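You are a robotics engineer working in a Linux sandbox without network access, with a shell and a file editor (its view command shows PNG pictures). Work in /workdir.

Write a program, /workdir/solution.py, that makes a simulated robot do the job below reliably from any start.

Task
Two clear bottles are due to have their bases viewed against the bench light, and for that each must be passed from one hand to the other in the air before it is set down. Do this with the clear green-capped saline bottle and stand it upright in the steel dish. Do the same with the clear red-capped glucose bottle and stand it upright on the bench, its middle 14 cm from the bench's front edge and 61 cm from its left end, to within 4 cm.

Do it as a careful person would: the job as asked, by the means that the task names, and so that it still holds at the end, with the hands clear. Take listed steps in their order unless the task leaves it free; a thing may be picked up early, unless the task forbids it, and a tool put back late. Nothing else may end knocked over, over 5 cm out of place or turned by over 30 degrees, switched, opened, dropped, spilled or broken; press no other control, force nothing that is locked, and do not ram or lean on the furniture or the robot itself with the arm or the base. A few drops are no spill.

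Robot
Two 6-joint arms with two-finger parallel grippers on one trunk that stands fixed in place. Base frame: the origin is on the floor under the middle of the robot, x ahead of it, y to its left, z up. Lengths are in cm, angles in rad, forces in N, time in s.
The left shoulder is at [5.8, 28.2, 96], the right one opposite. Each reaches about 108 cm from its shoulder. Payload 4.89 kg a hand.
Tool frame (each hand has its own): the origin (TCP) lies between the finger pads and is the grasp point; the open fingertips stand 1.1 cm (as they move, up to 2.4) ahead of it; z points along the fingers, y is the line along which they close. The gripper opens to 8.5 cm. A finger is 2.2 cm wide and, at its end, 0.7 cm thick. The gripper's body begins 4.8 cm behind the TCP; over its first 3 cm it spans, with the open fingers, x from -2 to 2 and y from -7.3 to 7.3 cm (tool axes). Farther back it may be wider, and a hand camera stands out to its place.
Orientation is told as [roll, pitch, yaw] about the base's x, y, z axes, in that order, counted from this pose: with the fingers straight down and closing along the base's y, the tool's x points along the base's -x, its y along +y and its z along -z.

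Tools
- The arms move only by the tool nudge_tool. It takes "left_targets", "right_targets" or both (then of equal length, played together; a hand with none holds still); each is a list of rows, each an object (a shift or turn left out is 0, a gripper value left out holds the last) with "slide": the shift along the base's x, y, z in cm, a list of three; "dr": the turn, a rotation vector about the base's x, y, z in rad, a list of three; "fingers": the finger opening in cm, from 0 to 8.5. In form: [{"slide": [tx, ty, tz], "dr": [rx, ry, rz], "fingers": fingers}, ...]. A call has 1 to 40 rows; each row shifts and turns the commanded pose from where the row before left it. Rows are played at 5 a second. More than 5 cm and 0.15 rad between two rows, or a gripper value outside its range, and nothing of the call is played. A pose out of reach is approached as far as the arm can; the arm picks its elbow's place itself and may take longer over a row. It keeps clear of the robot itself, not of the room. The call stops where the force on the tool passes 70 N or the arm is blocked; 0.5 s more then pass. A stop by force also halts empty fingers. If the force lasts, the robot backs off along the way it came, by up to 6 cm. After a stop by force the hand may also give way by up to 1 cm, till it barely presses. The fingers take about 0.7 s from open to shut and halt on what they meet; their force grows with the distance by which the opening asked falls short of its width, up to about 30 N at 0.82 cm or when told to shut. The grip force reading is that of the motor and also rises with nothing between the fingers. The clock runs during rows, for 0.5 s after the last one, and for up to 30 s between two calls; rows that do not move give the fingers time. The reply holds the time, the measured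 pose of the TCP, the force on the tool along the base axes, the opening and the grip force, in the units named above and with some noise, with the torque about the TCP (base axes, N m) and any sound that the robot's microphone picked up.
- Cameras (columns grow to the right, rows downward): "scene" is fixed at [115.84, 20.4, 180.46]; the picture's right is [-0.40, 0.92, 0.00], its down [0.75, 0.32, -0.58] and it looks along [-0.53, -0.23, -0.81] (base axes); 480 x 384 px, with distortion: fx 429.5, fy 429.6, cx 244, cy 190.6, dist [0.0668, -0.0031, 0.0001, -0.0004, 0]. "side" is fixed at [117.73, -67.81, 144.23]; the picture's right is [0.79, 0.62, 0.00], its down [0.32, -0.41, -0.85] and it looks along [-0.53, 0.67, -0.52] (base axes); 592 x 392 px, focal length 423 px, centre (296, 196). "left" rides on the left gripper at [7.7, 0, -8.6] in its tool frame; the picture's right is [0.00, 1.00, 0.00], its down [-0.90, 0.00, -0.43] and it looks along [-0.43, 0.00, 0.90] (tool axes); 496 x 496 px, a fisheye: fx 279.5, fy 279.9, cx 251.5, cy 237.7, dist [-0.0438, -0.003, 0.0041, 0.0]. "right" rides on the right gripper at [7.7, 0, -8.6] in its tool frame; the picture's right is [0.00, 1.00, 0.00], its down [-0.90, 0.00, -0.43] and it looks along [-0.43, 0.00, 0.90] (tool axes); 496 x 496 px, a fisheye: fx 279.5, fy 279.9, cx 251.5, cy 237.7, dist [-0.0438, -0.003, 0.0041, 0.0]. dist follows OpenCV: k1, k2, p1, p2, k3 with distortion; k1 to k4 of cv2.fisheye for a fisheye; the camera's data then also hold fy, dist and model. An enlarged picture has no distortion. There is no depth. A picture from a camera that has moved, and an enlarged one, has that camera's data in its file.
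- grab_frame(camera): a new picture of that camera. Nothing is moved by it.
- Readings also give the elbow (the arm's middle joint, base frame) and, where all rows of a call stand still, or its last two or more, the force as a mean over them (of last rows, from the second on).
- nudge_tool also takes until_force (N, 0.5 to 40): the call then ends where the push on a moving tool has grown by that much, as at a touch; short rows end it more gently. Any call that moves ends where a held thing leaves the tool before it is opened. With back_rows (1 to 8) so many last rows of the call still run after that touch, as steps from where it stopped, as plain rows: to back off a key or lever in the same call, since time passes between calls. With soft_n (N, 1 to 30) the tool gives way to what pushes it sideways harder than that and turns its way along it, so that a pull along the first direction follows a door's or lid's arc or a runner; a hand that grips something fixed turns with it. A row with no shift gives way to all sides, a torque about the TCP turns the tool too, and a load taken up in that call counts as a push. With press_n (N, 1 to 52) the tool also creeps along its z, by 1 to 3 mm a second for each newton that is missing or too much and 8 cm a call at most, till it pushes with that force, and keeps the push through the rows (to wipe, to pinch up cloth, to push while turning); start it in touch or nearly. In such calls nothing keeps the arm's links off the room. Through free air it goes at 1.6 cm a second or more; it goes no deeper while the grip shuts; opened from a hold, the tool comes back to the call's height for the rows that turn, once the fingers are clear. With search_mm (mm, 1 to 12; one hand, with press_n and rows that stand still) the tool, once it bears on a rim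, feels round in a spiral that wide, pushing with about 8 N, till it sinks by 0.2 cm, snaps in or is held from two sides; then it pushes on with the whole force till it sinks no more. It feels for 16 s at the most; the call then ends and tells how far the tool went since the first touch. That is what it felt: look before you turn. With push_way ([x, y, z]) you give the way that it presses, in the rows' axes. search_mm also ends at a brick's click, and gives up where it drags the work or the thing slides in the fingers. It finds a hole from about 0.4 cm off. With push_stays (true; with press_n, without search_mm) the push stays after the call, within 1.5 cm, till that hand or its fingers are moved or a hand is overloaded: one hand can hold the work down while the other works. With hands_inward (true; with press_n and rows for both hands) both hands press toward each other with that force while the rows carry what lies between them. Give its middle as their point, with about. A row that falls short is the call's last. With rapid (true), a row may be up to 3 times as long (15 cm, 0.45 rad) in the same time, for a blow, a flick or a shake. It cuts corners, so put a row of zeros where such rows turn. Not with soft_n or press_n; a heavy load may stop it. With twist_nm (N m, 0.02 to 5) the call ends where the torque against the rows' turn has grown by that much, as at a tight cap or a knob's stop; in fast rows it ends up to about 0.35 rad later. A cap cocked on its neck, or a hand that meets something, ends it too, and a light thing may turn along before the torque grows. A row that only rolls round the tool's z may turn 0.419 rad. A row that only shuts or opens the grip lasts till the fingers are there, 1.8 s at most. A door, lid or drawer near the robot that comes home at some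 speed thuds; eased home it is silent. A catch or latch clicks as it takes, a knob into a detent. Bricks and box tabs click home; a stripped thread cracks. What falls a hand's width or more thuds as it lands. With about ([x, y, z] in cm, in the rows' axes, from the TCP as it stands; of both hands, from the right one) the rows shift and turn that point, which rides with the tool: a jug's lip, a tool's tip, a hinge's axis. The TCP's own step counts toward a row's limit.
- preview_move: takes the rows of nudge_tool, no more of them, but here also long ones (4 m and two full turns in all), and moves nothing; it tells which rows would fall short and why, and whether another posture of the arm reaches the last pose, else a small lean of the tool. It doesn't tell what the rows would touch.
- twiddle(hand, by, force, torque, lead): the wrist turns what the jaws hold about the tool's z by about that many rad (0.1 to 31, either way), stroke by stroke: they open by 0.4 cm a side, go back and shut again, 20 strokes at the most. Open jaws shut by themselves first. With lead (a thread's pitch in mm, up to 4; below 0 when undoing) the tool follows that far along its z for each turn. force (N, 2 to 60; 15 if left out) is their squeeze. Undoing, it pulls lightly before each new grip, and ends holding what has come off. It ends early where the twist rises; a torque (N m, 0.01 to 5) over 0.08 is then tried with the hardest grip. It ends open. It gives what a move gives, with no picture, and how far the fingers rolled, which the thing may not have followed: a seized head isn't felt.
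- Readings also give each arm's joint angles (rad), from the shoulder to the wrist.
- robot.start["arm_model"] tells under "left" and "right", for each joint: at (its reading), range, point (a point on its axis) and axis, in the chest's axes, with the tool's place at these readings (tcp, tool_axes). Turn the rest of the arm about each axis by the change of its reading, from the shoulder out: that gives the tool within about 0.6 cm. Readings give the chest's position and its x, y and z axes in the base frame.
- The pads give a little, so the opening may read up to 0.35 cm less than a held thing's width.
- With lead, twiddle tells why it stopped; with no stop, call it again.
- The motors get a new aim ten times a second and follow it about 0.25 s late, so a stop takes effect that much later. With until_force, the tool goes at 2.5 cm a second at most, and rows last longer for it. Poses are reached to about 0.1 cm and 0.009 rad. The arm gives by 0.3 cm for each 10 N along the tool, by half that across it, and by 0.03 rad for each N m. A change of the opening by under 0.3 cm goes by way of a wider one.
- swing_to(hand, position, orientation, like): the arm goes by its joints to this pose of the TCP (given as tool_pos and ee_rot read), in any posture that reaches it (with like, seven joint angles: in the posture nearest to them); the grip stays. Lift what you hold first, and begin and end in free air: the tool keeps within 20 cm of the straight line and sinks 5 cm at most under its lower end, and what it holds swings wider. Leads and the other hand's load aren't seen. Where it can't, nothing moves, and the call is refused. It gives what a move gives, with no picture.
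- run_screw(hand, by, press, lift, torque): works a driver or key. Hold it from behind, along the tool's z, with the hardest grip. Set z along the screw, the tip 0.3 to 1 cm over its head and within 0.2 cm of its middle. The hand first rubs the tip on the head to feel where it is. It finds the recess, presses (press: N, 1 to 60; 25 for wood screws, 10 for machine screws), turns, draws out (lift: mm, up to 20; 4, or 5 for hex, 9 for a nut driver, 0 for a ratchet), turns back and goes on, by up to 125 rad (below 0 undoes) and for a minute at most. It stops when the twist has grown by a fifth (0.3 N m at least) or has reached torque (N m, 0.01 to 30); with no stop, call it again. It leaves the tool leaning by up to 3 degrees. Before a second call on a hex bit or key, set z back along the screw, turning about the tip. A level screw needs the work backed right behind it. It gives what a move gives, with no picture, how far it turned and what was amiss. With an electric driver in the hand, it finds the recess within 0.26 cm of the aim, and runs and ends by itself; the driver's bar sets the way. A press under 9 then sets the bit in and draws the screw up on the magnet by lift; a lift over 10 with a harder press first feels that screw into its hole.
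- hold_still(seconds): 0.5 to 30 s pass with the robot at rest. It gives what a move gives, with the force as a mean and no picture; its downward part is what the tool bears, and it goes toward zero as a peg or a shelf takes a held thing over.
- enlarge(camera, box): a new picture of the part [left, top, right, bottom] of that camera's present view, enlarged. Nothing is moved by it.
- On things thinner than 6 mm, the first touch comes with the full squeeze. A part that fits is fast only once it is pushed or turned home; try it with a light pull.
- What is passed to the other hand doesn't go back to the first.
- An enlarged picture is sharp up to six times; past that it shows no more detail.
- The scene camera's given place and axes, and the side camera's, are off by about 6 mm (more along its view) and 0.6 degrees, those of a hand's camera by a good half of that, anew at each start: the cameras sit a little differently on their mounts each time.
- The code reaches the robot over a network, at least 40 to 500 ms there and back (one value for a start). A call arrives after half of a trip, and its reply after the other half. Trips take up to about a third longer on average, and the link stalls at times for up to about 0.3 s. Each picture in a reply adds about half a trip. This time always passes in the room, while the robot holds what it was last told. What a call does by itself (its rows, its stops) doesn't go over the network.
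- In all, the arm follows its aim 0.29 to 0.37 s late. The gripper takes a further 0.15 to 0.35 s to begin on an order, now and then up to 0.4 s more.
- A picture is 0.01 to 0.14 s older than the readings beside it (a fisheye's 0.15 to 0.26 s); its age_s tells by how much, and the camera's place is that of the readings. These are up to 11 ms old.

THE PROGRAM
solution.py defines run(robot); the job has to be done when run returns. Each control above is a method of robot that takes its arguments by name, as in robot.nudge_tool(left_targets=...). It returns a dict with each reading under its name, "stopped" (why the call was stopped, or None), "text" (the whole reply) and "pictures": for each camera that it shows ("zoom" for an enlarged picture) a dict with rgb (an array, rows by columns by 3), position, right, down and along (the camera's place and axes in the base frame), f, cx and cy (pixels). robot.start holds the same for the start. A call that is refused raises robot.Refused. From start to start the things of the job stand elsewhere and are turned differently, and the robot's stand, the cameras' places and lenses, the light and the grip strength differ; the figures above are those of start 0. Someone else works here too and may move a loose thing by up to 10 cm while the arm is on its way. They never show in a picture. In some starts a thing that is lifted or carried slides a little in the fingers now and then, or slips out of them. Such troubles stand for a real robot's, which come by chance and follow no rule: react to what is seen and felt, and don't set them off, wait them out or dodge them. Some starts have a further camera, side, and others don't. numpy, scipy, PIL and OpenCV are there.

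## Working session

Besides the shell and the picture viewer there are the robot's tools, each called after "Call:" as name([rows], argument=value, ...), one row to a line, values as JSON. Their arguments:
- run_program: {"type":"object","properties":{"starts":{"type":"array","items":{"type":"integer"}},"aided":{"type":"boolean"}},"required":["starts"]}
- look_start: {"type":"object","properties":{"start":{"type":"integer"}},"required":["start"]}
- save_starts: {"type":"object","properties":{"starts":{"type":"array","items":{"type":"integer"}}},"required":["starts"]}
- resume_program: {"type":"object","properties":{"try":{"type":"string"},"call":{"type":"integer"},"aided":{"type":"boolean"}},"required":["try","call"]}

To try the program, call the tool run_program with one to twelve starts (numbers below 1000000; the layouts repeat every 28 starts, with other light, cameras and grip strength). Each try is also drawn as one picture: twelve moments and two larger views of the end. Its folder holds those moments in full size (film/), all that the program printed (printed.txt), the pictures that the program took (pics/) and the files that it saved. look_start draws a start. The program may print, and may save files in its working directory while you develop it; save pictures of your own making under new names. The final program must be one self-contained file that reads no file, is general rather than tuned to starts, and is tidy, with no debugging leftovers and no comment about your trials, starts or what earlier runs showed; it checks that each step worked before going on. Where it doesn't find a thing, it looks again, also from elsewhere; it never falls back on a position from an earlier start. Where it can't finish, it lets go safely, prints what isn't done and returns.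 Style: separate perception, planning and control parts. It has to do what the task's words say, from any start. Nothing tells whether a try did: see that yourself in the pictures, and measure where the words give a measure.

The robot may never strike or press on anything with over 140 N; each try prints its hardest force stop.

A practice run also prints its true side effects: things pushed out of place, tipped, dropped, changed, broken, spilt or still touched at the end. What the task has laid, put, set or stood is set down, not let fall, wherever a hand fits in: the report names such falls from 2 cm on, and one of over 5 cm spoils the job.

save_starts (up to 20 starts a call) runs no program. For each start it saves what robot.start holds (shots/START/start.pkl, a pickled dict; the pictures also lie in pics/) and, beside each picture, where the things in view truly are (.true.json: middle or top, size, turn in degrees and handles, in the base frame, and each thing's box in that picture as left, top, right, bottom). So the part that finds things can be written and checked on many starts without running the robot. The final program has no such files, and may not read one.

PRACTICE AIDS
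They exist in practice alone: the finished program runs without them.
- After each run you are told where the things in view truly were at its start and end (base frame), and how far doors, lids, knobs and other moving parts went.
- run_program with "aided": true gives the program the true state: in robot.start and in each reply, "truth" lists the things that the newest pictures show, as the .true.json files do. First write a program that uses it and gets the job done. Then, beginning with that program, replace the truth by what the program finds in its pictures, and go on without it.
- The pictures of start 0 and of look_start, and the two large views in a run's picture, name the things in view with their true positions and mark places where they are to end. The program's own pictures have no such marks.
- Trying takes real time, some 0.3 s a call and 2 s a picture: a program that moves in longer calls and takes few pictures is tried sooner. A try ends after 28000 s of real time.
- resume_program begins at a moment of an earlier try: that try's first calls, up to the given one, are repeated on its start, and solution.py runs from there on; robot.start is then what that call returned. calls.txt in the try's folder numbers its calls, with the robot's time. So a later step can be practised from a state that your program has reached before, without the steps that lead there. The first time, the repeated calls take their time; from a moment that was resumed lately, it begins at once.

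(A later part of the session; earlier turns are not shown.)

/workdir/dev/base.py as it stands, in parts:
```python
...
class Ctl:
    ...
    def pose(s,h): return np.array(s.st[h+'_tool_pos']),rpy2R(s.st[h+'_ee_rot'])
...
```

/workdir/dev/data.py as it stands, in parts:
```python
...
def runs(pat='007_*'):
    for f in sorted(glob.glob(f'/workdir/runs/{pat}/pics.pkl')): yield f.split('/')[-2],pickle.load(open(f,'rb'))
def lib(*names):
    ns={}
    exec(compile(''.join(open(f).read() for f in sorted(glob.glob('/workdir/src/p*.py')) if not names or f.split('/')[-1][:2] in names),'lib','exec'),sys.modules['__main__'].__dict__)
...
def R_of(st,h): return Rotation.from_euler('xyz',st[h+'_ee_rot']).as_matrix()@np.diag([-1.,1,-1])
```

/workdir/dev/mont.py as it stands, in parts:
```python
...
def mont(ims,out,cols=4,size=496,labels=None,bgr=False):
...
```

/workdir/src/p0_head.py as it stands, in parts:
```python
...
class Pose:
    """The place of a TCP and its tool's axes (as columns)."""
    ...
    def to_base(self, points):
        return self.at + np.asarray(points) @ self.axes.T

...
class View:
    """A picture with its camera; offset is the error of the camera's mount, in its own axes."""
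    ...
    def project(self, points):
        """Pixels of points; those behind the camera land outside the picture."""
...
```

```bash
cd /workdir; ls; ls dev src runs | head -120; cat src/p0_head.py
```

```text
dev
pics
runs
shots
solution.py
src
start0
dev:
base.py
data.py
e1.py
e2.py
e3.py
e4.py
gm.py
mont.py
t_col.py
truth.py

runs:
003_start16
004_start0
005_start0
006_start1
006_start2
006_start3
006_start4
006_start5
006_start6
006_start7
006_start8
007_start1
007_start10
007_start11
007_start12
007_start13
007_start14
007_start16
007_start18
007_start21
007_start25
007_start6
007_start9

src:
p0_head.py
"""Pass two clear bottles from hand to hand in the air and stand each at its place.

Both hands work nearly level. The giver takes a bottle by its body, the other hand takes it over
by the cap and sets it down. Lengths are in cm and forces in N, in the robot's base frame.

Parts: geometry, perception, planning, control, and the job itself.
"""
import itertools
from dataclasses import dataclass, field

import cv2
import numpy as np
from scipy import ndimage
from scipy.optimize import least_squares, minimize
from scipy.spatial.transform import Rotation

# The job
FROM_FRONT_EDGE = 14.0
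FROM_LEFT_END = 61.0
PLACE_TOLERANCE = 4.0

# The things
BOTTLE_HEIGHT = 16.0
BOTTLE_RADIUS = 3.4
CAP_RADIUS = 1.9
CAP_MIDDLE = 15.0                   # above the bottle's base
DISH_SIZE = (26.0, 15.0)
DISH_RIM = 2.0                      # above the bench
DISH_FLOOR = 0.4

# The robot
HANDS = ("left", "right")
SIDE = {"left": 1.0, "right": -1.0}
OTHER = {"left": "right", "right": "left"}
FULLY_OPEN = 8.5
UP = np.array([0.0, 0.0, 1.0])
FINGERS_DOWN = np.diag([-1.0, 1.0, -1.0])
rad = np.radians


# ======================================================================================
# Geometry
# ======================================================================================

def unit(v):
    return v / np.linalg.norm(v, axis=-1, keepdims=True)


def level(heading):
    """The level unit vector with this heading."""
    return np.array([np.cos(heading), np.sin(heading), 0.0])


def flat_distance(a, b):
    return float(np.hypot(a[0] - b[0], a[1] - b[1]))


def turn(rotation_vector):
    return Rotation.from_rotvec(rotation_vector).as_matrix()


def turn_between(start, end):
    """The rotation vector that takes one set of axes to another."""
    return Rotation.from_matrix(end @ start.T).as_rotvec()


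def angle_between(a, b):
    return float(np.arccos(np.clip(unit(a) @ unit(b), -1.0, 1.0)))


def tool_axes(heading, dip):
    """Axes of a tool that points along a heading, dipped below level, with its camera on top."""
    z = np.cos(dip) * level(heading) - np.sin(dip) * UP
    y = np.cross(level(heading), UP)
    return np.column_stack([np.cross(y, z), y, z])


@dataclass
class Pose:
    """The place of a TCP and its tool's axes (as columns)."""
    at: np.ndarray
    axes: np.ndarray

    @property
    def heading(self):
        ahead = np.cross(UP, self.axes[:, 1])
        return float(np.arctan2(ahead[1], ahead[0]))

    def shifted(self, by):
        return Pose(self.at + by, self.axes)

    def to_base(self, points):
        return self.at + np.asarray(points) @ self.axes.T

    def to_tool(self, points):
        return (np.asarray(points) - self.at) @ self.axes

    def toward(self, other, share):
        return Pose(self.at + share * (other.at - self.at),
                    turn(share * turn_between(self.axes, other.axes)) @ self.axes)

    def steps_to(self, other, length, angle):
        """In how many steps of at most this length and angle the other pose is reached."""
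        return max(np.linalg.norm(other.at - self.at) / length,
                   np.linalg.norm(turn_between(self.axes, other.axes)) / angle)


class View:
    """A picture with its camera; offset is the error of the camera's mount, in its own axes."""

    def __init__(self, picture, offset=(0.0, 0.0, 0.0)):
        self.rgb = np.asarray(picture["rgb"])
        self.axes = np.array([picture["right"], picture["down"], picture["along"]], float)
        self.position = np.array(picture["position"], float) + np.asarray(offset) @ self.axes
        self.focal = np.array([picture["f"], picture.get("fy", picture["f"])], float)
        self.centre = np.array([picture["cx"], picture["cy"]], float)
        self.fisheye = picture.get("model") == "fisheye"
        self.dist = np.array(picture.get("dist", np.zeros(5)), float)

    def project(self, points):
        """Pixels of points; those behind the camera land outside the picture."""
        v = (np.asarray(points, float) - self.position) @ self.axes.T
        k = self.dist
        if self.fisheye:
            r = np.hypot(v[..., 0], v[..., 1]) + 1e-9
            t = np.minimum(np.arctan2(r, v[..., 2]), 1.5)
            s = t * t
            u = v[..., :2] * (t * (1 + s * (k[0] + s * (k[1] + s * (k[2] + s * k[3])))) / r)[..., None]
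        else:
            u = v[..., :2] / np.maximum(v[..., 2:], 1e-3)
            u *= np.minimum(1.0, 1.3 / (np.linalg.norm(u, axis=-1, keepdims=True) + 1e-9))
            x, y = u[..., 0], u[..., 1]
            s = x * x + y * y
            gain = 1 + s * (k[0] + s * (k[1] + s * k[4]))
            u = np.stack([x * gain + 2 * k[2] * x * y + k[3] * (s + 2 * x * x),
                          y * gain + 2 * k[3] * x * y + k[2] * (s + 2 * y * y)], -1)
        return u * self.focal + self.centre

    def rays(self, pixels):
        """Unit directions of pixels (n by 2)."""
        matrix = np.array([[self.focal[0], 0, self.centre[0]], [0, self.focal[1], self.centre[1]], [0, 0, 1]])
        undistort = cv2.fisheye.undistortPoints if self.fisheye else cv2.undistortPoints
        flat = undistort(np.asarray(pixels, float).reshape(-1, 1, 2), matrix, self.dist).reshape(-1, 2)
        return unit(np.column_stack([flat, np.ones(len(flat))]) @ self.axes)

    def shows(self, points, margin=3):
        """Which points fall inside the picture (and inside a fisheye's image circle)."""
        pixels = self.project(points)
        size = np.array(self.rgb.shape[1::-1])
        inside = np.all((pixels >= margin) & (pixels <= size - 1 - margin), axis=-1)
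        if self.fisheye:
            inside &= np.linalg.norm(pixels - size / 2, axis=-1) < 0.555 * size[0] - margin
        return inside

    def sample(self, image, points):
        """The values of an image of this view at a 2D array of points."""
        pixels = self.project(points).astype(np.float32)
        return cv2.remap(image, pixels[..., 0], pixels[..., 1], cv2.INTER_LINEAR, borderMode=cv2.BORDER_REPLICATE)

    def log_brightness(self):
        return np.log(self.rgb.astype(np.float32).mean(axis=2) + 8.0)


def level_grid(x_range, y_range, z, step):
    """Points of a level plane; rows run along x and columns along y."""
    x, y = np.meshgrid(np.arange(*x_range, step), np.arange(*y_range, step), indexing="ij")
    return np.stack([x, y, np.full_like(x, z)], -1)
```

```bash
cd /workdir; cat dev/base.py; cat dev/e4.py; cat dev/data.py; cat dev/truth.py; cat dev/mont.py; cat dev/gm.py
```

```text
import numpy as np, cv2
from scipy.spatial.transform import Rotation as Rot
from scipy.optimize import least_squares
R0=np.diag([-1.,1,-1])
def rpy2R(r): return Rot.from_euler('xyz',r).as_matrix()@R0
def R2rpy(R): return Rot.from_matrix(R@R0).as_euler('xyz')
def side_R(az,tilt):
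    z=np.array([np.cos(az)*np.cos(tilt),np.sin(az)*np.cos(tilt),-np.sin(tilt)])
    y=np.array([np.sin(az),-np.cos(az),0]); return np.column_stack([np.cross(y,z),y,z])
def down_R(yaw,pitch=0): return rpy2R([0,pitch,yaw])
class Kin:
    def __init__(s,m,chest=(0,0,96)):
        s.at=np.array(m['at']);s.rng=np.array(m['range']);s.pt=np.array(m['point'])+chest;s.ax=np.array(m['axis'])
        s.tcp=np.array(m['tcp'])+chest;s.R=Rot.from_matrix(np.array(m['tool_axes']).T).as_matrix()
    def fk(s,q):
        R=np.eye(3);t=np.zeros(3);pts=[]
        for i in range(7):
            pts.append(R@s.pt[i]+t)
            Ri=Rot.from_rotvec(s.ax[i]*(q[i]-s.at[i])).as_matrix()
            t=t+R@(s.pt[i]-Ri@s.pt[i]);R=R@Ri
        return R@s.tcp+t,R@s.R,np.array(pts)
    def ik(s,p,R,q0):
        idx=[0,1,3,4,5,6]
        def f(x):
            q=np.zeros(7);q[idx]=x;pp,RR,_=s.fk(q)
            return np.r_[pp-p,20*Rot.from_matrix(RR@R.T).as_rotvec()]
        r=least_squares(f,np.array(q0,float)[idx]);q=np.zeros(7);q[idx]=r.x
        return q,np.abs(r.fun).max()
class Cam:
    def __init__(s,d):
        s.d=d;s.rgb=d.get('rgb');s.p=np.array(d['position'],float);s.R=np.array([d['right'],d['down'],d['along']],float)
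        s.f=np.array([d['f'],d.get('fy',d['f'])]);s.c=np.array([d['cx'],d['cy']]);s.k=np.array(d.get('dist',[0]*5),float);s.fish=d.get('model')=='fisheye'
        s.K=np.array([[s.f[0],0,s.c[0]],[0,s.f[1],s.c[1]],[0,0,1]])
    def proj(s,P):
        v=(np.asarray(P,float)-s.p)@s.R.T
        if s.fish:
            r=np.hypot(v[...,0],v[...,1])+1e-9;t=np.arctan2(r,v[...,2]);k=s.k;t2=t*t
            u=v[...,:2]*(t*(1+t2*(k[0]+t2*(k[1]+t2*(k[2]+t2*k[3]))))/r)[...,None]
        else:
            u=v[...,:2]/v[...,2:];r2=(u*u).sum(-1);k=s.k;x,y=u[...,0],u[...,1];g=1+r2*(k[0]+r2*(k[1]+r2*k[4]))
            u=np.stack([x*g+2*k[2]*x*y+k[3]*(r2+2*x*x),y*g+k[2]*(r2+2*y*y)+2*k[3]*x*y],-1)
        return u*s.f+s.c
    def ray(s,uv):
        uv=np.asarray(uv,float);sh=uv.shape[:-1];a=uv.reshape(-1,1,2)
        n=(cv2.fisheye.undistortPoints(a,s.K,s.k) if s.fish else cv2.undistortPoints(a,s.K,s.k)).reshape(-1,2)
        d=np.c_[n,np.ones(len(n))]@s.R;d/=np.linalg.norm(d,axis=1)[:,None];return d.reshape(*sh,3)
    def onz(s,uv,z):
        d=s.ray(uv);return s.p+d*((z-s.p[2])/d[...,2:])
def tri(cams,uvs):
    A=np.zeros((3,3));b=np.zeros(3)
    for c,u in zip(cams,uvs):
        d=c.ray(u);M=np.eye(3)-np.outer(d,d);A+=M;b+=M@c.p
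    return np.linalg.solve(A,b)
class Ctl:
    def __init__(s,robot): s.r=robot;s.st=robot.start
    def pose(s,h): return np.array(s.st[h+'_tool_pos']),rpy2R(s.st[h+'_ee_rot'])
    def call(s,name,**k):
        o=getattr(s.r,name)(**k)
        if 'left_tool_pos' in o: s.st=o
        if o.get('stopped') and 'as much as' not in o['stopped']: print('STOP',name,o['stopped'])
        return o
    def rows(s,h,p,R=None,step=3,n=None):
        p0,Rc=s.pose(h);R=Rc if R is None else R
        d=np.array(p)-p0;w=Rot.from_matrix(R@Rc.T).as_rotvec()
        n=n or int(max(1,np.ceil(np.linalg.norm(d)/step),np.ceil(np.linalg.norm(w)/0.12)))
        return [{'slide':(d/n).tolist(),'dr':(w/n).tolist()} for _ in range(n)]
    def move(s,h,p,R=None,step=3,**k):
        rows=s.rows(h,p,R,step)
        for i in range(0,len(rows),40): o=s.call('nudge_tool',**{h+'_targets':rows[i:i+40]},**k)
        return o
    def grip(s,h,w,n=5): return s.call('nudge_tool',**{h+'_targets':[{'fingers':w}]*n})
    def swing(s,h,p,R,like): return s.call('swing_to',hand=h,position=list(map(float,p)),orientation=R2rpy(R).tolist(),like=list(map(float,like)))
import pickle
np.set_printoptions(precision=2,suppress=True)
rad=np.radians
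def run(robot):
    C=Ctl(robot);pics={};last={}
    SG={'left':1,'right':-1}
    def look(cam='scene',name=None):
        o=robot.grab_frame(camera=cam);T={t['name']:t for t in o['truth']}
        pics[name or len(pics)]=(o['pictures'][cam],o['truth'],{k:v for k,v in C.st.items() if k not in('pictures','text')})
        return T
    def rel(h,nm,tag,pic=False):
        T=look(h,f'{nm[:3]}_{tag}_{h}') if pic else {t['name']:t for t in C.st['truth']}
        if nm not in T: T=look()
        t=T[nm];p,R=C.pose(h);c=np.array(t['centre']);held=C.st[h+'_grip_force']>10
        key=(h,nm);v=(c-p)@R
        if held and key in last and np.abs(v-last[key]).max()>0.25: print(f"{C.st['time']:.1f} SLIDE {nm[:3]} {tag} {h[0]}",v-last[key],c,'t',t['tilt'],'w',C.st[h+'_gripper_width'])
        if held: last[key]=v
        else: last.pop(key,None)
        for n in ('saline bottle','glucose bottle','steel dish'):
            if n in T:
                c2=np.array(T[n]['centre'])
                if n in last and np.linalg.norm(c2-last[n])>0.7 and not(n==nm and max(C.st['left_grip_force'],C.st['right_grip_force'])>10): print(f"{C.st['time']:.1f} MOVED {n} {tag}",last[n],c2,p)
                last[n]=c2
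        return c
    def mv(*a,**k):
        o=C.move(*a,**k)
        for l in o['text'].split('\n'):
            if 'reach' in l or 'sound' in l or 'hear' in l or 'short' in l: print('  >>',l[:200])
    T={t['name']:t for t in robot.start['truth']}
    pics['start']=robot.start
    bench=T['steel bench']['top'];front=bench[0]-43.5;left=bench[1]+90.5
    rel('left','saline bottle','start')
    home=lambda h:(np.array([52,42,112.]),side_R(rad(-25),rad(25))) if h=='left' else (np.array([52,-28,112.]),side_R(0,rad(25)))
    o=robot.nudge_tool(left_targets=C.rows('left',[70,68,120],down_R(rad(-90)),n=16),right_targets=C.rows('right',[46,-14,118],n=16));C.st=o
    look('left','b68');mv('left',[70,76,120]);look('left','b76');mv('left',[69,84,120]);look('left','b84')
    C.swing('right',*home('right'),[0.3,-0.11,0,1.87,-0.09,-1.86,0.08])
    mv('left',[54,46,120],down_R(0),step=4)
    C.swing('left',*home('left'),[0.,-0.11,0,1.87,-0.09,-1.5,0.08])
    look('left','home_left');look('right','home_right');look('scene','home_scene')
    try:
      for nm,g,r in (('saline bottle','left','right'),('glucose bottle','right','left')):
       hg,hr,tg,tr=-1.2,6.9,8,15
       for tr_ in range(3):
        b=rel(g,nm,'home');az=np.arctan2(b[1]-42*SG[g],b[0]-6);R=side_R(az,rad(tg));u=np.array([np.cos(az),np.sin(az),0])
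        mv(g,b-u*17+[0,0,4],R);b=rel(g,nm,'pre',1);mv(g,b-u*8+[0,0,hg+1],R);b=rel(g,nm,'pre2',1)
        mv(g,b+[0,0,hg],R,step=1.5);C.grip(g,0,2);rel(g,nm,'grip',1)
        mv(g,b+[0,0,hg+7],R,step=1.5);b=rel(g,nm,'lift')
        if b[2]<102:
            look(g,'lost');C.grip(g,8.5);p,Rg=C.pose(g);mv(g,p-Rg[:,2]*14,Rg);continue
        H=np.array([front+12,bench[1]-12 if g=='left' else bench[1]+8,105+hg])
        ag,ar=(rad(-52),rad(50)) if g=='left' else (rad(48),rad(-58))
        mv(g,H,side_R(ag,rad(tg)),step=2);b=rel(g,nm,'at',1)
        if b[2]<102:
            look(g,'lost');C.grip(g,8.5);p,Rg=C.pose(g);mv(g,p-Rg[:,2]*14,Rg);continue
        break
       if 1:
        R=side_R(ar,rad(tr));u=np.array([np.cos(ar),np.sin(ar),0])
        C.grip(r,6.2,1);mv(r,b-u*9+[0,0,hr],R);rel(r,nm,'rpre',1);b=rel(g,nm,'rpre')
        if b[2]<102: return
        mv(r,b+[0,0,hr],R,step=1.2,until_force=6);rel(r,nm,'rin',1);rel(g,nm,'rin')
        C.grip(r,0,2);rel(r,nm,'both');rel(g,nm,'both')
        C.grip(g,8.5,4);rel(r,nm,'rel',1)
        p,Rg=C.pose(g);mv(g,p-Rg[:,2]*12,Rg,step=2);rel(r,nm,'ret')
        mv(g,*home(g));b=rel(r,nm,'ghome');off=C.pose(r)[0]-b
        if b[2]<102: return
        T=look('scene','mid_'+nm[:3])
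        if r=='right':
            goal=np.array(T['steel dish']['centre'][:2]+[98.4]);az=rad(np.interp(goal[1],[-50,-20],[-45,0]))
        else: goal=np.array([front+14,left-61,98.]);az=0
        R=side_R(az,rad(tr));mv(r,goal+[0,0,off[2]+4.5],R,step=2);b=rel(r,nm,'over',1)
        if b[2]<100: return
        mv(r,goal+[0,0,off[2]-1],R,step=0.4,until_force=5);rel(r,nm,'down')
        C.grip(r,8.5,4);p,_=C.pose(r);mv(r,p-R[:,2]*12,R,step=2);rel(r,nm,'end',1);mv(r,*home(r))
    finally:
      C.call('hold_still',seconds=1);look('left','fin_left');look('right','fin_right')
      pickle.dump(pics,open('pics.pkl','wb'))
import pickle,glob,sys,numpy as np
sys.path.insert(0,'/workdir/src')
from scipy.spatial.transform import Rotation
def runs(pat='007_*'):
    for f in sorted(glob.glob(f'/workdir/runs/{pat}/pics.pkl')): yield f.split('/')[-2],pickle.load(open(f,'rb'))
def lib(*names):
    ns={}
    exec(compile(''.join(open(f).read() for f in sorted(glob.glob('/workdir/src/p*.py')) if not names or f.split('/')[-1][:2] in names),'lib','exec'),sys.modules['__main__'].__dict__)
def T(truth): return {t['name']:t for t in truth}
def R_of(st,h): return Rotation.from_euler('xyz',st[h+'_ee_rot']).as_matrix()@np.diag([-1.,1,-1])
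import pickle,json,glob
def load(s):
    d=pickle.load(open(f'/workdir/shots/{s}/start.pkl','rb'))
    th={}
    for f in glob.glob(f'/workdir/shots/{s}/pics/*.true.json'):
        for t in json.load(open(f))['things']: th[t['name']]=t
    return d,th
import cv2,numpy as np,sys,os
def mont(ims,out,cols=4,size=496,labels=None,bgr=False):
    T=[]
    for i,im in enumerate(ims):
        if isinstance(im,str): lab=os.path.basename(im); im=cv2.imread(im)
        else: lab=labels[i] if labels else str(i); im=im if bgr else np.ascontiguousarray(im[...,::-1])
        W,H=(size,size) if np.isscalar(size) else size
        k=min(W/im.shape[1],H/im.shape[0]); im=cv2.resize(im,None,fx=k,fy=k,interpolation=cv2.INTER_AREA if k<1 else cv2.INTER_CUBIC)[:H,:W]
        t=np.zeros((H,W,3),np.uint8);t[:im.shape[0],:im.shape[1]]=im
        cv2.putText(t,str(lab),(4,16),0,0.5,(0,255,255),1,cv2.LINE_AA);T.append(t)
    while len(T)%cols: T.append(np.zeros_like(T[0]))
    cv2.imwrite(out,np.vstack([np.hstack(T[i:i+cols]) for i in range(0,len(T),cols)]))
if __name__=='__main__': mont(sys.argv[4:],sys.argv[1],int(sys.argv[2]),int(sys.argv[3]))
from base import *
from scipy.spatial import cKDTree
def box(lo,hi,s=0.3):
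    g=np.meshgrid(*[np.linspace(a,b,max(2,int((b-a)/s)+1)) for a,b in zip(lo,hi)]);return np.stack(g,-1).reshape(-1,3)
def bar(a,b,r,hx):
    P=[]
    for t in np.linspace(0,1,20):
        c=np.array(a)*(1-t)+np.array(b)*t
        for an in np.linspace(0,6.28,8,endpoint=False):
            for x in np.linspace(-hx,hx,7): P.append([x,c[0]+r*np.cos(an),c[1]+r*np.sin(an)])
    return np.array(P)
def grip(w):
    y=5.08-(8.5-w)/2;z=-7.75+np.sqrt(5.715**2-(y-1.32)**2);dy,dz=y-5.08,z+3.45
    F=np.vstack([box([-1.1,4.27+dy,-2.65+dz],[1.1,5.07+dy,1.1+dz]),bar((1.32,-7.75),(y,z),0.55,1.95),bar((6.21,-8.7),(6.82+dy,-4+dz),.55,1.35),bar((y,z),(6.82+dy,-4+dz),.55,1.35),bar((5.2+dy,-1.5+dz),(y+.6,z),.6,1.1)])
    B=box([-3.8,-3.8,-22],[3.8,3.8,-9],.5);B=B[np.hypot(B[:,0],B[:,1])<3.9]
    return np.vstack([F,F*[1,-1,1],B,box([-2,-3.7,-9],[2,3.7,-6.8]),box([-5.4,-2.5,-11.6],[-3,2.5,-8.2],.5),box([6.3,-1.6,-11.5],[9.8,1.6,-7.8],.5)])
if __name__=='__main__':
  G={w:grip(w) for w in (6.8,8.5)}
  for daz in (90,100,110,120,130,150):
    out=[]
    for th,tl in ((20,15),(20,20),(30,15),(30,20),(35,20),(40,20),(30,10)):
        m=9
        for wh,wl,back in ((6.8,8.5,0),(6.8,8.5,2),(6.8,8.5,4),(6.8,6.8,0),(8.5,6.8,0)):
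            A=G[wh]@side_R(0,np.radians(th)).T+[0,0,4.3];a=np.radians(daz)
            B=G[wl]@side_R(a,np.radians(tl)).T-back*np.array([np.cos(a),np.sin(a),0])
            m=min(m,cKDTree(A).query(B)[0].min())
        out.append(f'{th}/{tl}:{m:.2f}')
    print(daz,out)
```

```bash
cd /workdir; mkdir -p /tmp/v; cat > /tmp/m1.py <<'E'
import sys; sys.path.insert(0,'dev')
from data import *; from mont import mont
n,P=next(runs('007_start10'))
print(list(P))
ks=['b76','b84','home_left','home_right','sal_pre_left','sal_pre2_left','sal_grip_left','sal_at_left','sal_rpre_right','sal_rel_right','sal_over_right','sal_end_right']
mont([P[k][0]['rgb'] for k in ks],'/tmp/v/a.png',4,496,ks)
print(P['home_left'][1])
print({k:v for k,v in P['home_left'][0].items() if k!='rgb'})
print({k:(v if k!='pictures' else 0) for k,v in P['start'].items() if k not in('truth','text')})
E
python3 /tmp/m1.py
```

```text
['start', 'b68', 'b76', 'b84', 'home_left', 'home_right', 'home_scene', 'sal_pre_left', 'sal_pre2_left', 'sal_grip_left', 'sal_at_left', 'sal_rpre_right', 'sal_rin_right', 'sal_rel_right', 'mid_sal', 'sal_over_right', 'sal_end_right', 'glu_pre_right', 'glu_pre2_right', 'glu_grip_right', 'glu_at_right', 'glu_rpre_left', 'glu_rin_left', 'glu_rel_left', 'mid_glu', 'glu_over_left', 'glu_end_left', 'fin_left', 'fin_right']
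[{'name': 'saline bottle', 'centre': [79.3, -3.7, 98.0], 'size': [6.8, 6.8, 16.0], 'yaw': -72.0, 'tilt': 0, 'foot_top_z': [90.0, 106.0]}, {'name': 'steel dish', 'centre': [75.3, -33.7, 91.0], 'size': [15.0, 26.0, 2.0], 'yaw': -144.0, 'tilt': 0, 'foot_top_z': [90.0, 92.0]}, {'name': 'glucose bottle', 'centre': [81.5, 14.0, 98.0], 'size': [6.8, 6.8, 16.0], 'yaw': 62.0, 'tilt': 0, 'foot_top_z': [90.0, 106.0]}, {'name': 'steel bench', 'top': [108.5, 4.5, 90.0], 'size': [178.0, 85.0], 'yaw': -90.0}]
{'position': array([ 47.77,  43.98, 122.61]), 'right': array([-0.4188, -0.9081,  0.0031]), 'down': array([-0.6994,  0.3204, -0.6389]), 'along': array([ 0.5792, -0.2697, -0.7693]), 'f': 279.5, 'cx': 251.5, 'cy': 237.7, 'fy': 279.9, 'dist': array([-0.0438, -0.003 ,  0.0041,  0.    ]), 'model': 'fisheye', 'age_s': 0.194}
{'stopped': None, 'time': 0.0, 'left_tool_pos': [49.48, 26.32, 116.81], 'left_ee_rot': [0.0, 0.0, 0.0], 'left_contact_force': [0.1, -0.7, 0.9], 'left_wrist_torque': [0.0, 0.0, -0.03], 'left_gripper_width': 8.52, 'left_grip_force': 0.0, 'left_joint angles': [0.052, -0.115, 0.0, 1.614, 1.499, 1.571, 0.051], 'left_elbow': [0.83, 41.5, 138.57], 'right_tool_pos': [51.3, -22.55, 120.62], 'right_ee_rot': [0.0, 0.0, 0.0], 'right_contact_force': [0.1, 0.0, 0.0], 'right_wrist_torque': [-0.02, 0.03, 0.0], 'right_gripper_width': 8.51, 'right_grip_force': 0.0, 'right_joint angles': [0.131, -0.028, 0.0, 1.436, 1.408, 1.571, 0.131], 'right_elbow': [4.85, -41.34, 138.55], 'chest position': [-0.0, 0.01, 96.0], 'chest axes': [[1.0, -0.0002, 0.0], [0.0002, 1.0, 0.0], [0.0, 0.0, 1.0]], 'pictures': 0, 'arm_model': {'left': {'at': [0.05166, -0.11467, 0.0, 1.61426, 1.49976, 1.5708, 0.05149], 'range': [[-2.96706, 2.96706], [-1.65806, 1.95477], [0.0, 0.0], [0.03491, 2.86234], [-1.15192, 4.76475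], [-2.96706, 2.96706], [-3.05433, 3.05433]], 'point': [[6.0, 42.0, 0.0], [5.29, 28.22, 0.0], [5.29, 28.22, 0.0], [1.11, 41.55, 42.22], [40.16, 39.53, 45.01], [39.5, 26.85, 45.01], [49.49, 26.33, 35.01]], 'axis': [[0.0, 0.0, -1.0], [0.0517, 0.9987, 0.0], [0.0, 0.0, 0.0], [0.0517, 0.9987, 0.0], [-0.0517, -0.9987, 0.0], [0.9987, -0.0517, 0.0001], [-0.0001, 0.0001, 1.0]], 'slides': [False, False, False, False, False, False, False], 'tcp': [49.49, 26.33, 20.8], 'tool_axes': [[-1.0, 0.0002, -0.0001], [0.0002, 1.0, -0.0001], [0.0001, -0.0001, -1.0]]}, 'right': {'at': [0.1302, -0.02862, 0.0, 1.43693, 1.40813, 1.5708, 0.13038], 'range': [[-2.96706, 2.96706], [-1.65806, 1.95477], [0.0, 0.0], [0.03491, 2.86234], [-1.15192, 4.76475], [-2.96706, 2.96706], [-3.05433, 3.05433]], 'point': [[6.0, -42.0, 0.0], [4.21, -28.32, 0.0], [4.21, -28.32, 0.0], [4.7, -41.46, 42.48], [43.06, -36.44, 48.83], [41.41, -23.85, 48.83], [51.32, -22.55, 38.83]], 'axis': [[0.0, 0.0, 1.0], [-0.1299, 0.9915, 0.0], [0.0, 0.0, 0.0], [-0.1299, 0.9915, 0.0], [0.1299, -0.9915, 0.0], [-0.9915, -0.1299, 0.0001], [-0.0001, 0.0, -1.0]], 'slides': [False, False, False, False, False, False, False], 'tcp': [51.32, -22.55, 24.62], 'tool_axes': [[-1.0, 0.0002, 0.0001], [0.0002, 1.0, 0.0], [-0.0001, 0.0, -1.0]]}}}
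```

View /tmp/v/a.png

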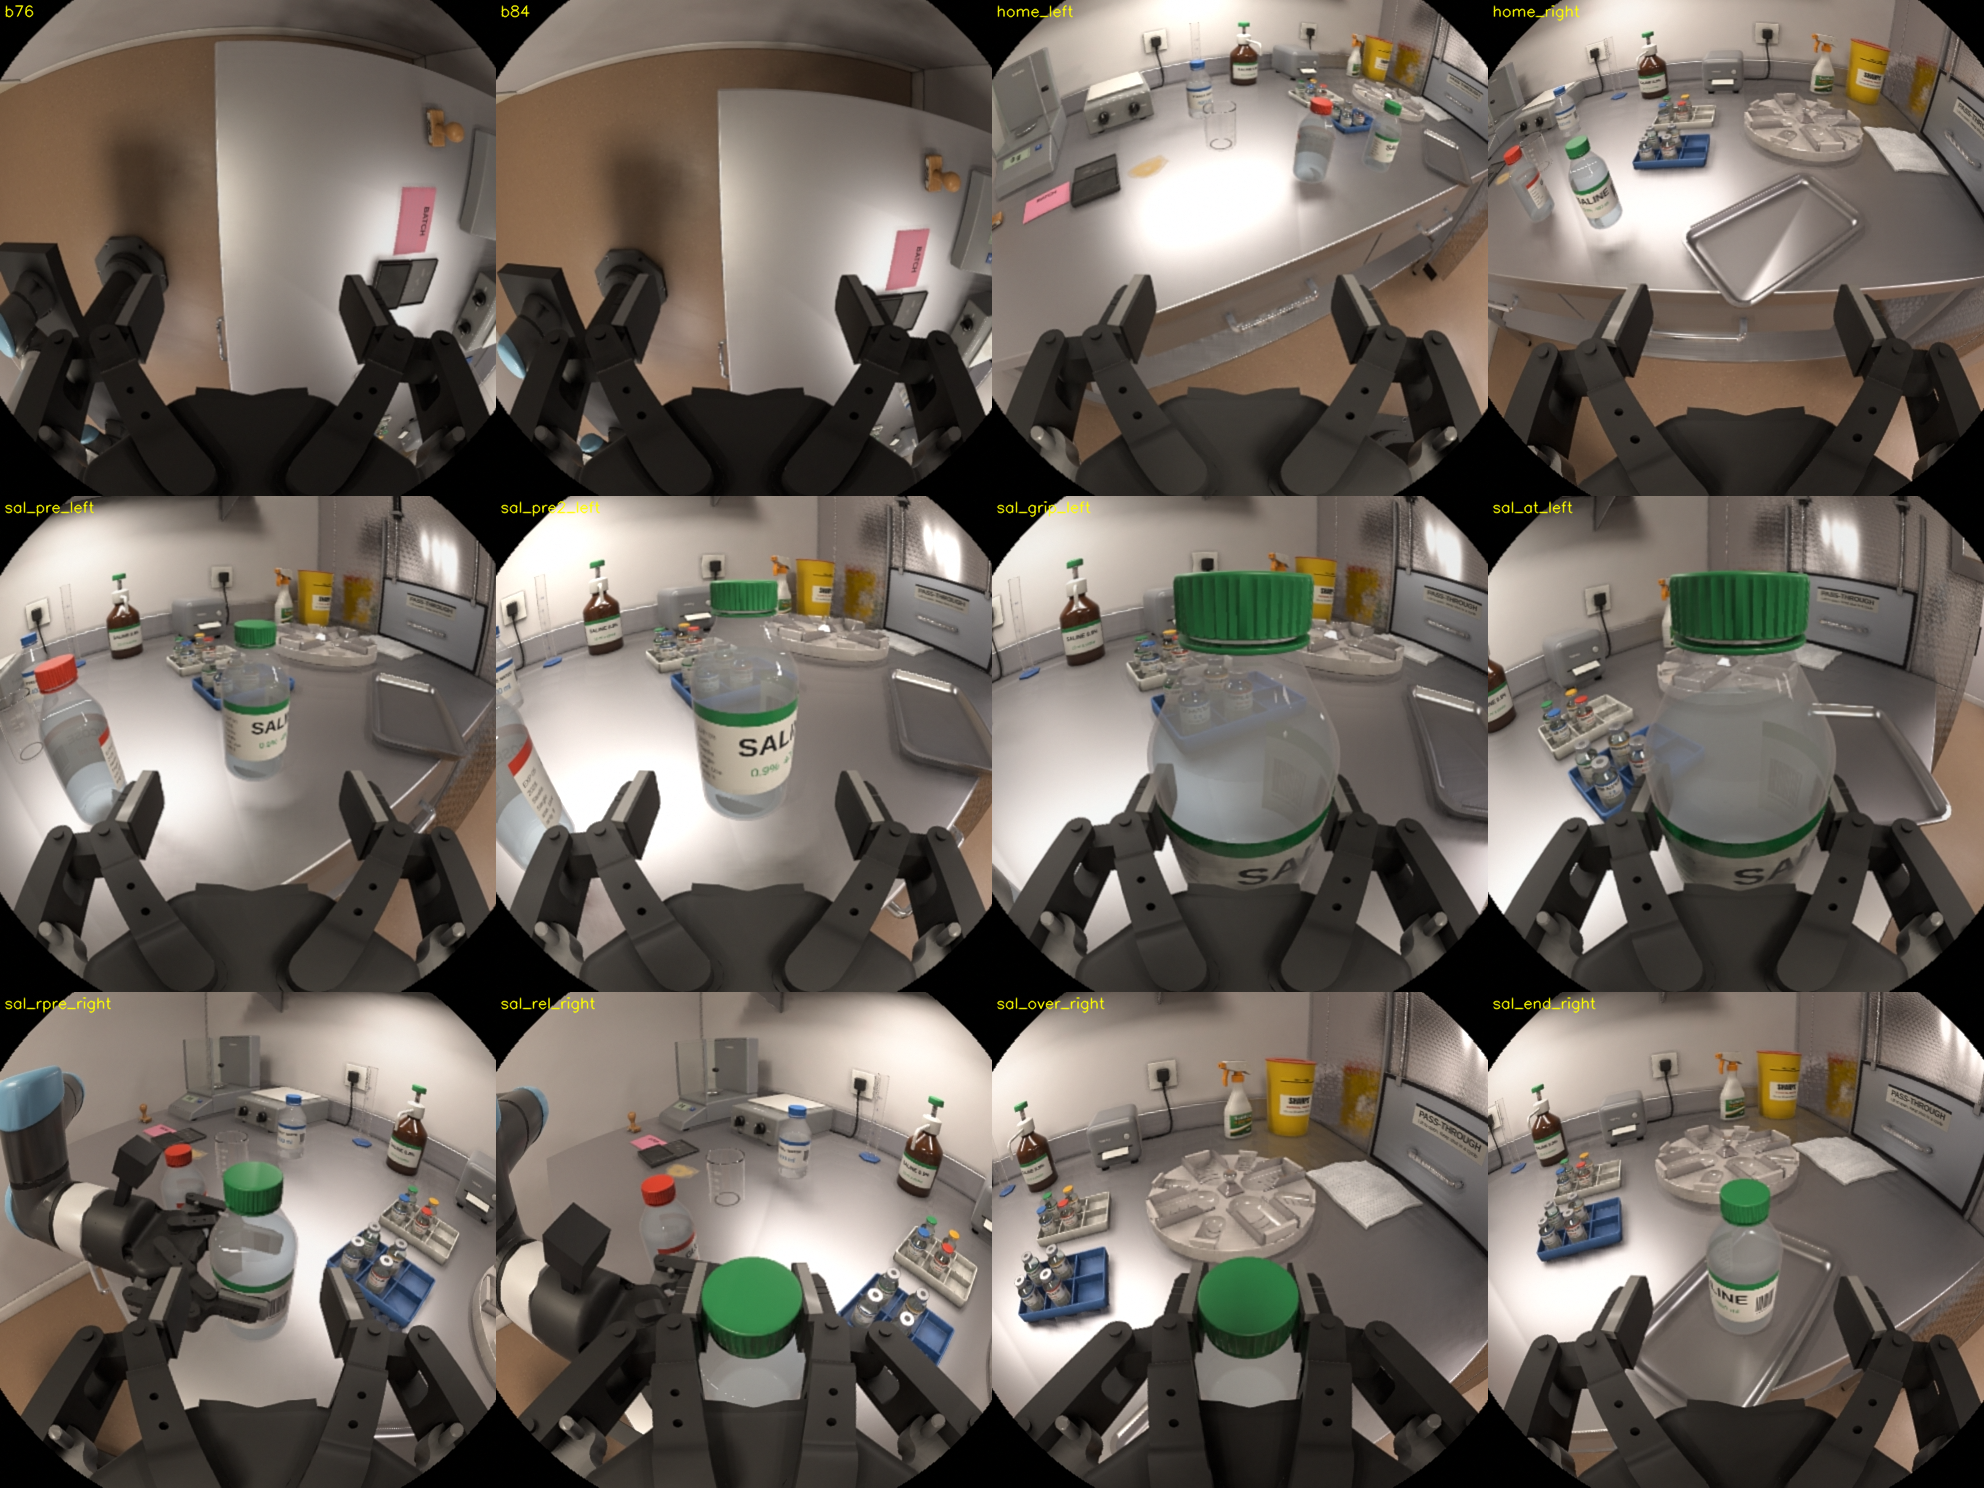

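```bash
cd /workdir; cat > /tmp/m2.py <<'E'
import sys; sys.path.insert(0,'dev')
from data import *; from mont import mont
lib('p0')
ims=[]
for n,P in list(runs())[:4]:
  for h in HANDS:
    pic,tr,st=P['home_'+h]; v=View(pic); pose=Pose(np.array(st[h+'_tool_pos']),R_of(st,h))
    k=4; im=cv2.resize((255*(v.rgb/255.)**0.55).astype(np.uint8),None,fx=k,fy=k,interpolation=cv2.INTER_CUBIC)
    w=st[h+'_gripper_width']/2
    for s in (-1,1):
        pts=np.array([[-1.1,s*w,-2.65],[-1.1,s*w,1.1],[1.1,s*w,1.1],[1.1,s*(w+.75),1.1],[1.1,s*(w+.75),-.8],[1.1,s*w,1.1],[1.1,s*w,-2.65]])
        for p in v.project(pose.to_base(pts)): cv2.circle(im,tuple(((p+.5)*k).astype(int)),3,(255,0,0),-1)
    ims.append(np.hstack([im[250*k:370*k,90*k:190*k],im[250*k:370*k,315*k:415*k]]))
mont(ims,'/tmp/v/a.png',2,(800,480))
E
python3 /tmp/m2.py
```

```text
(no output)
```

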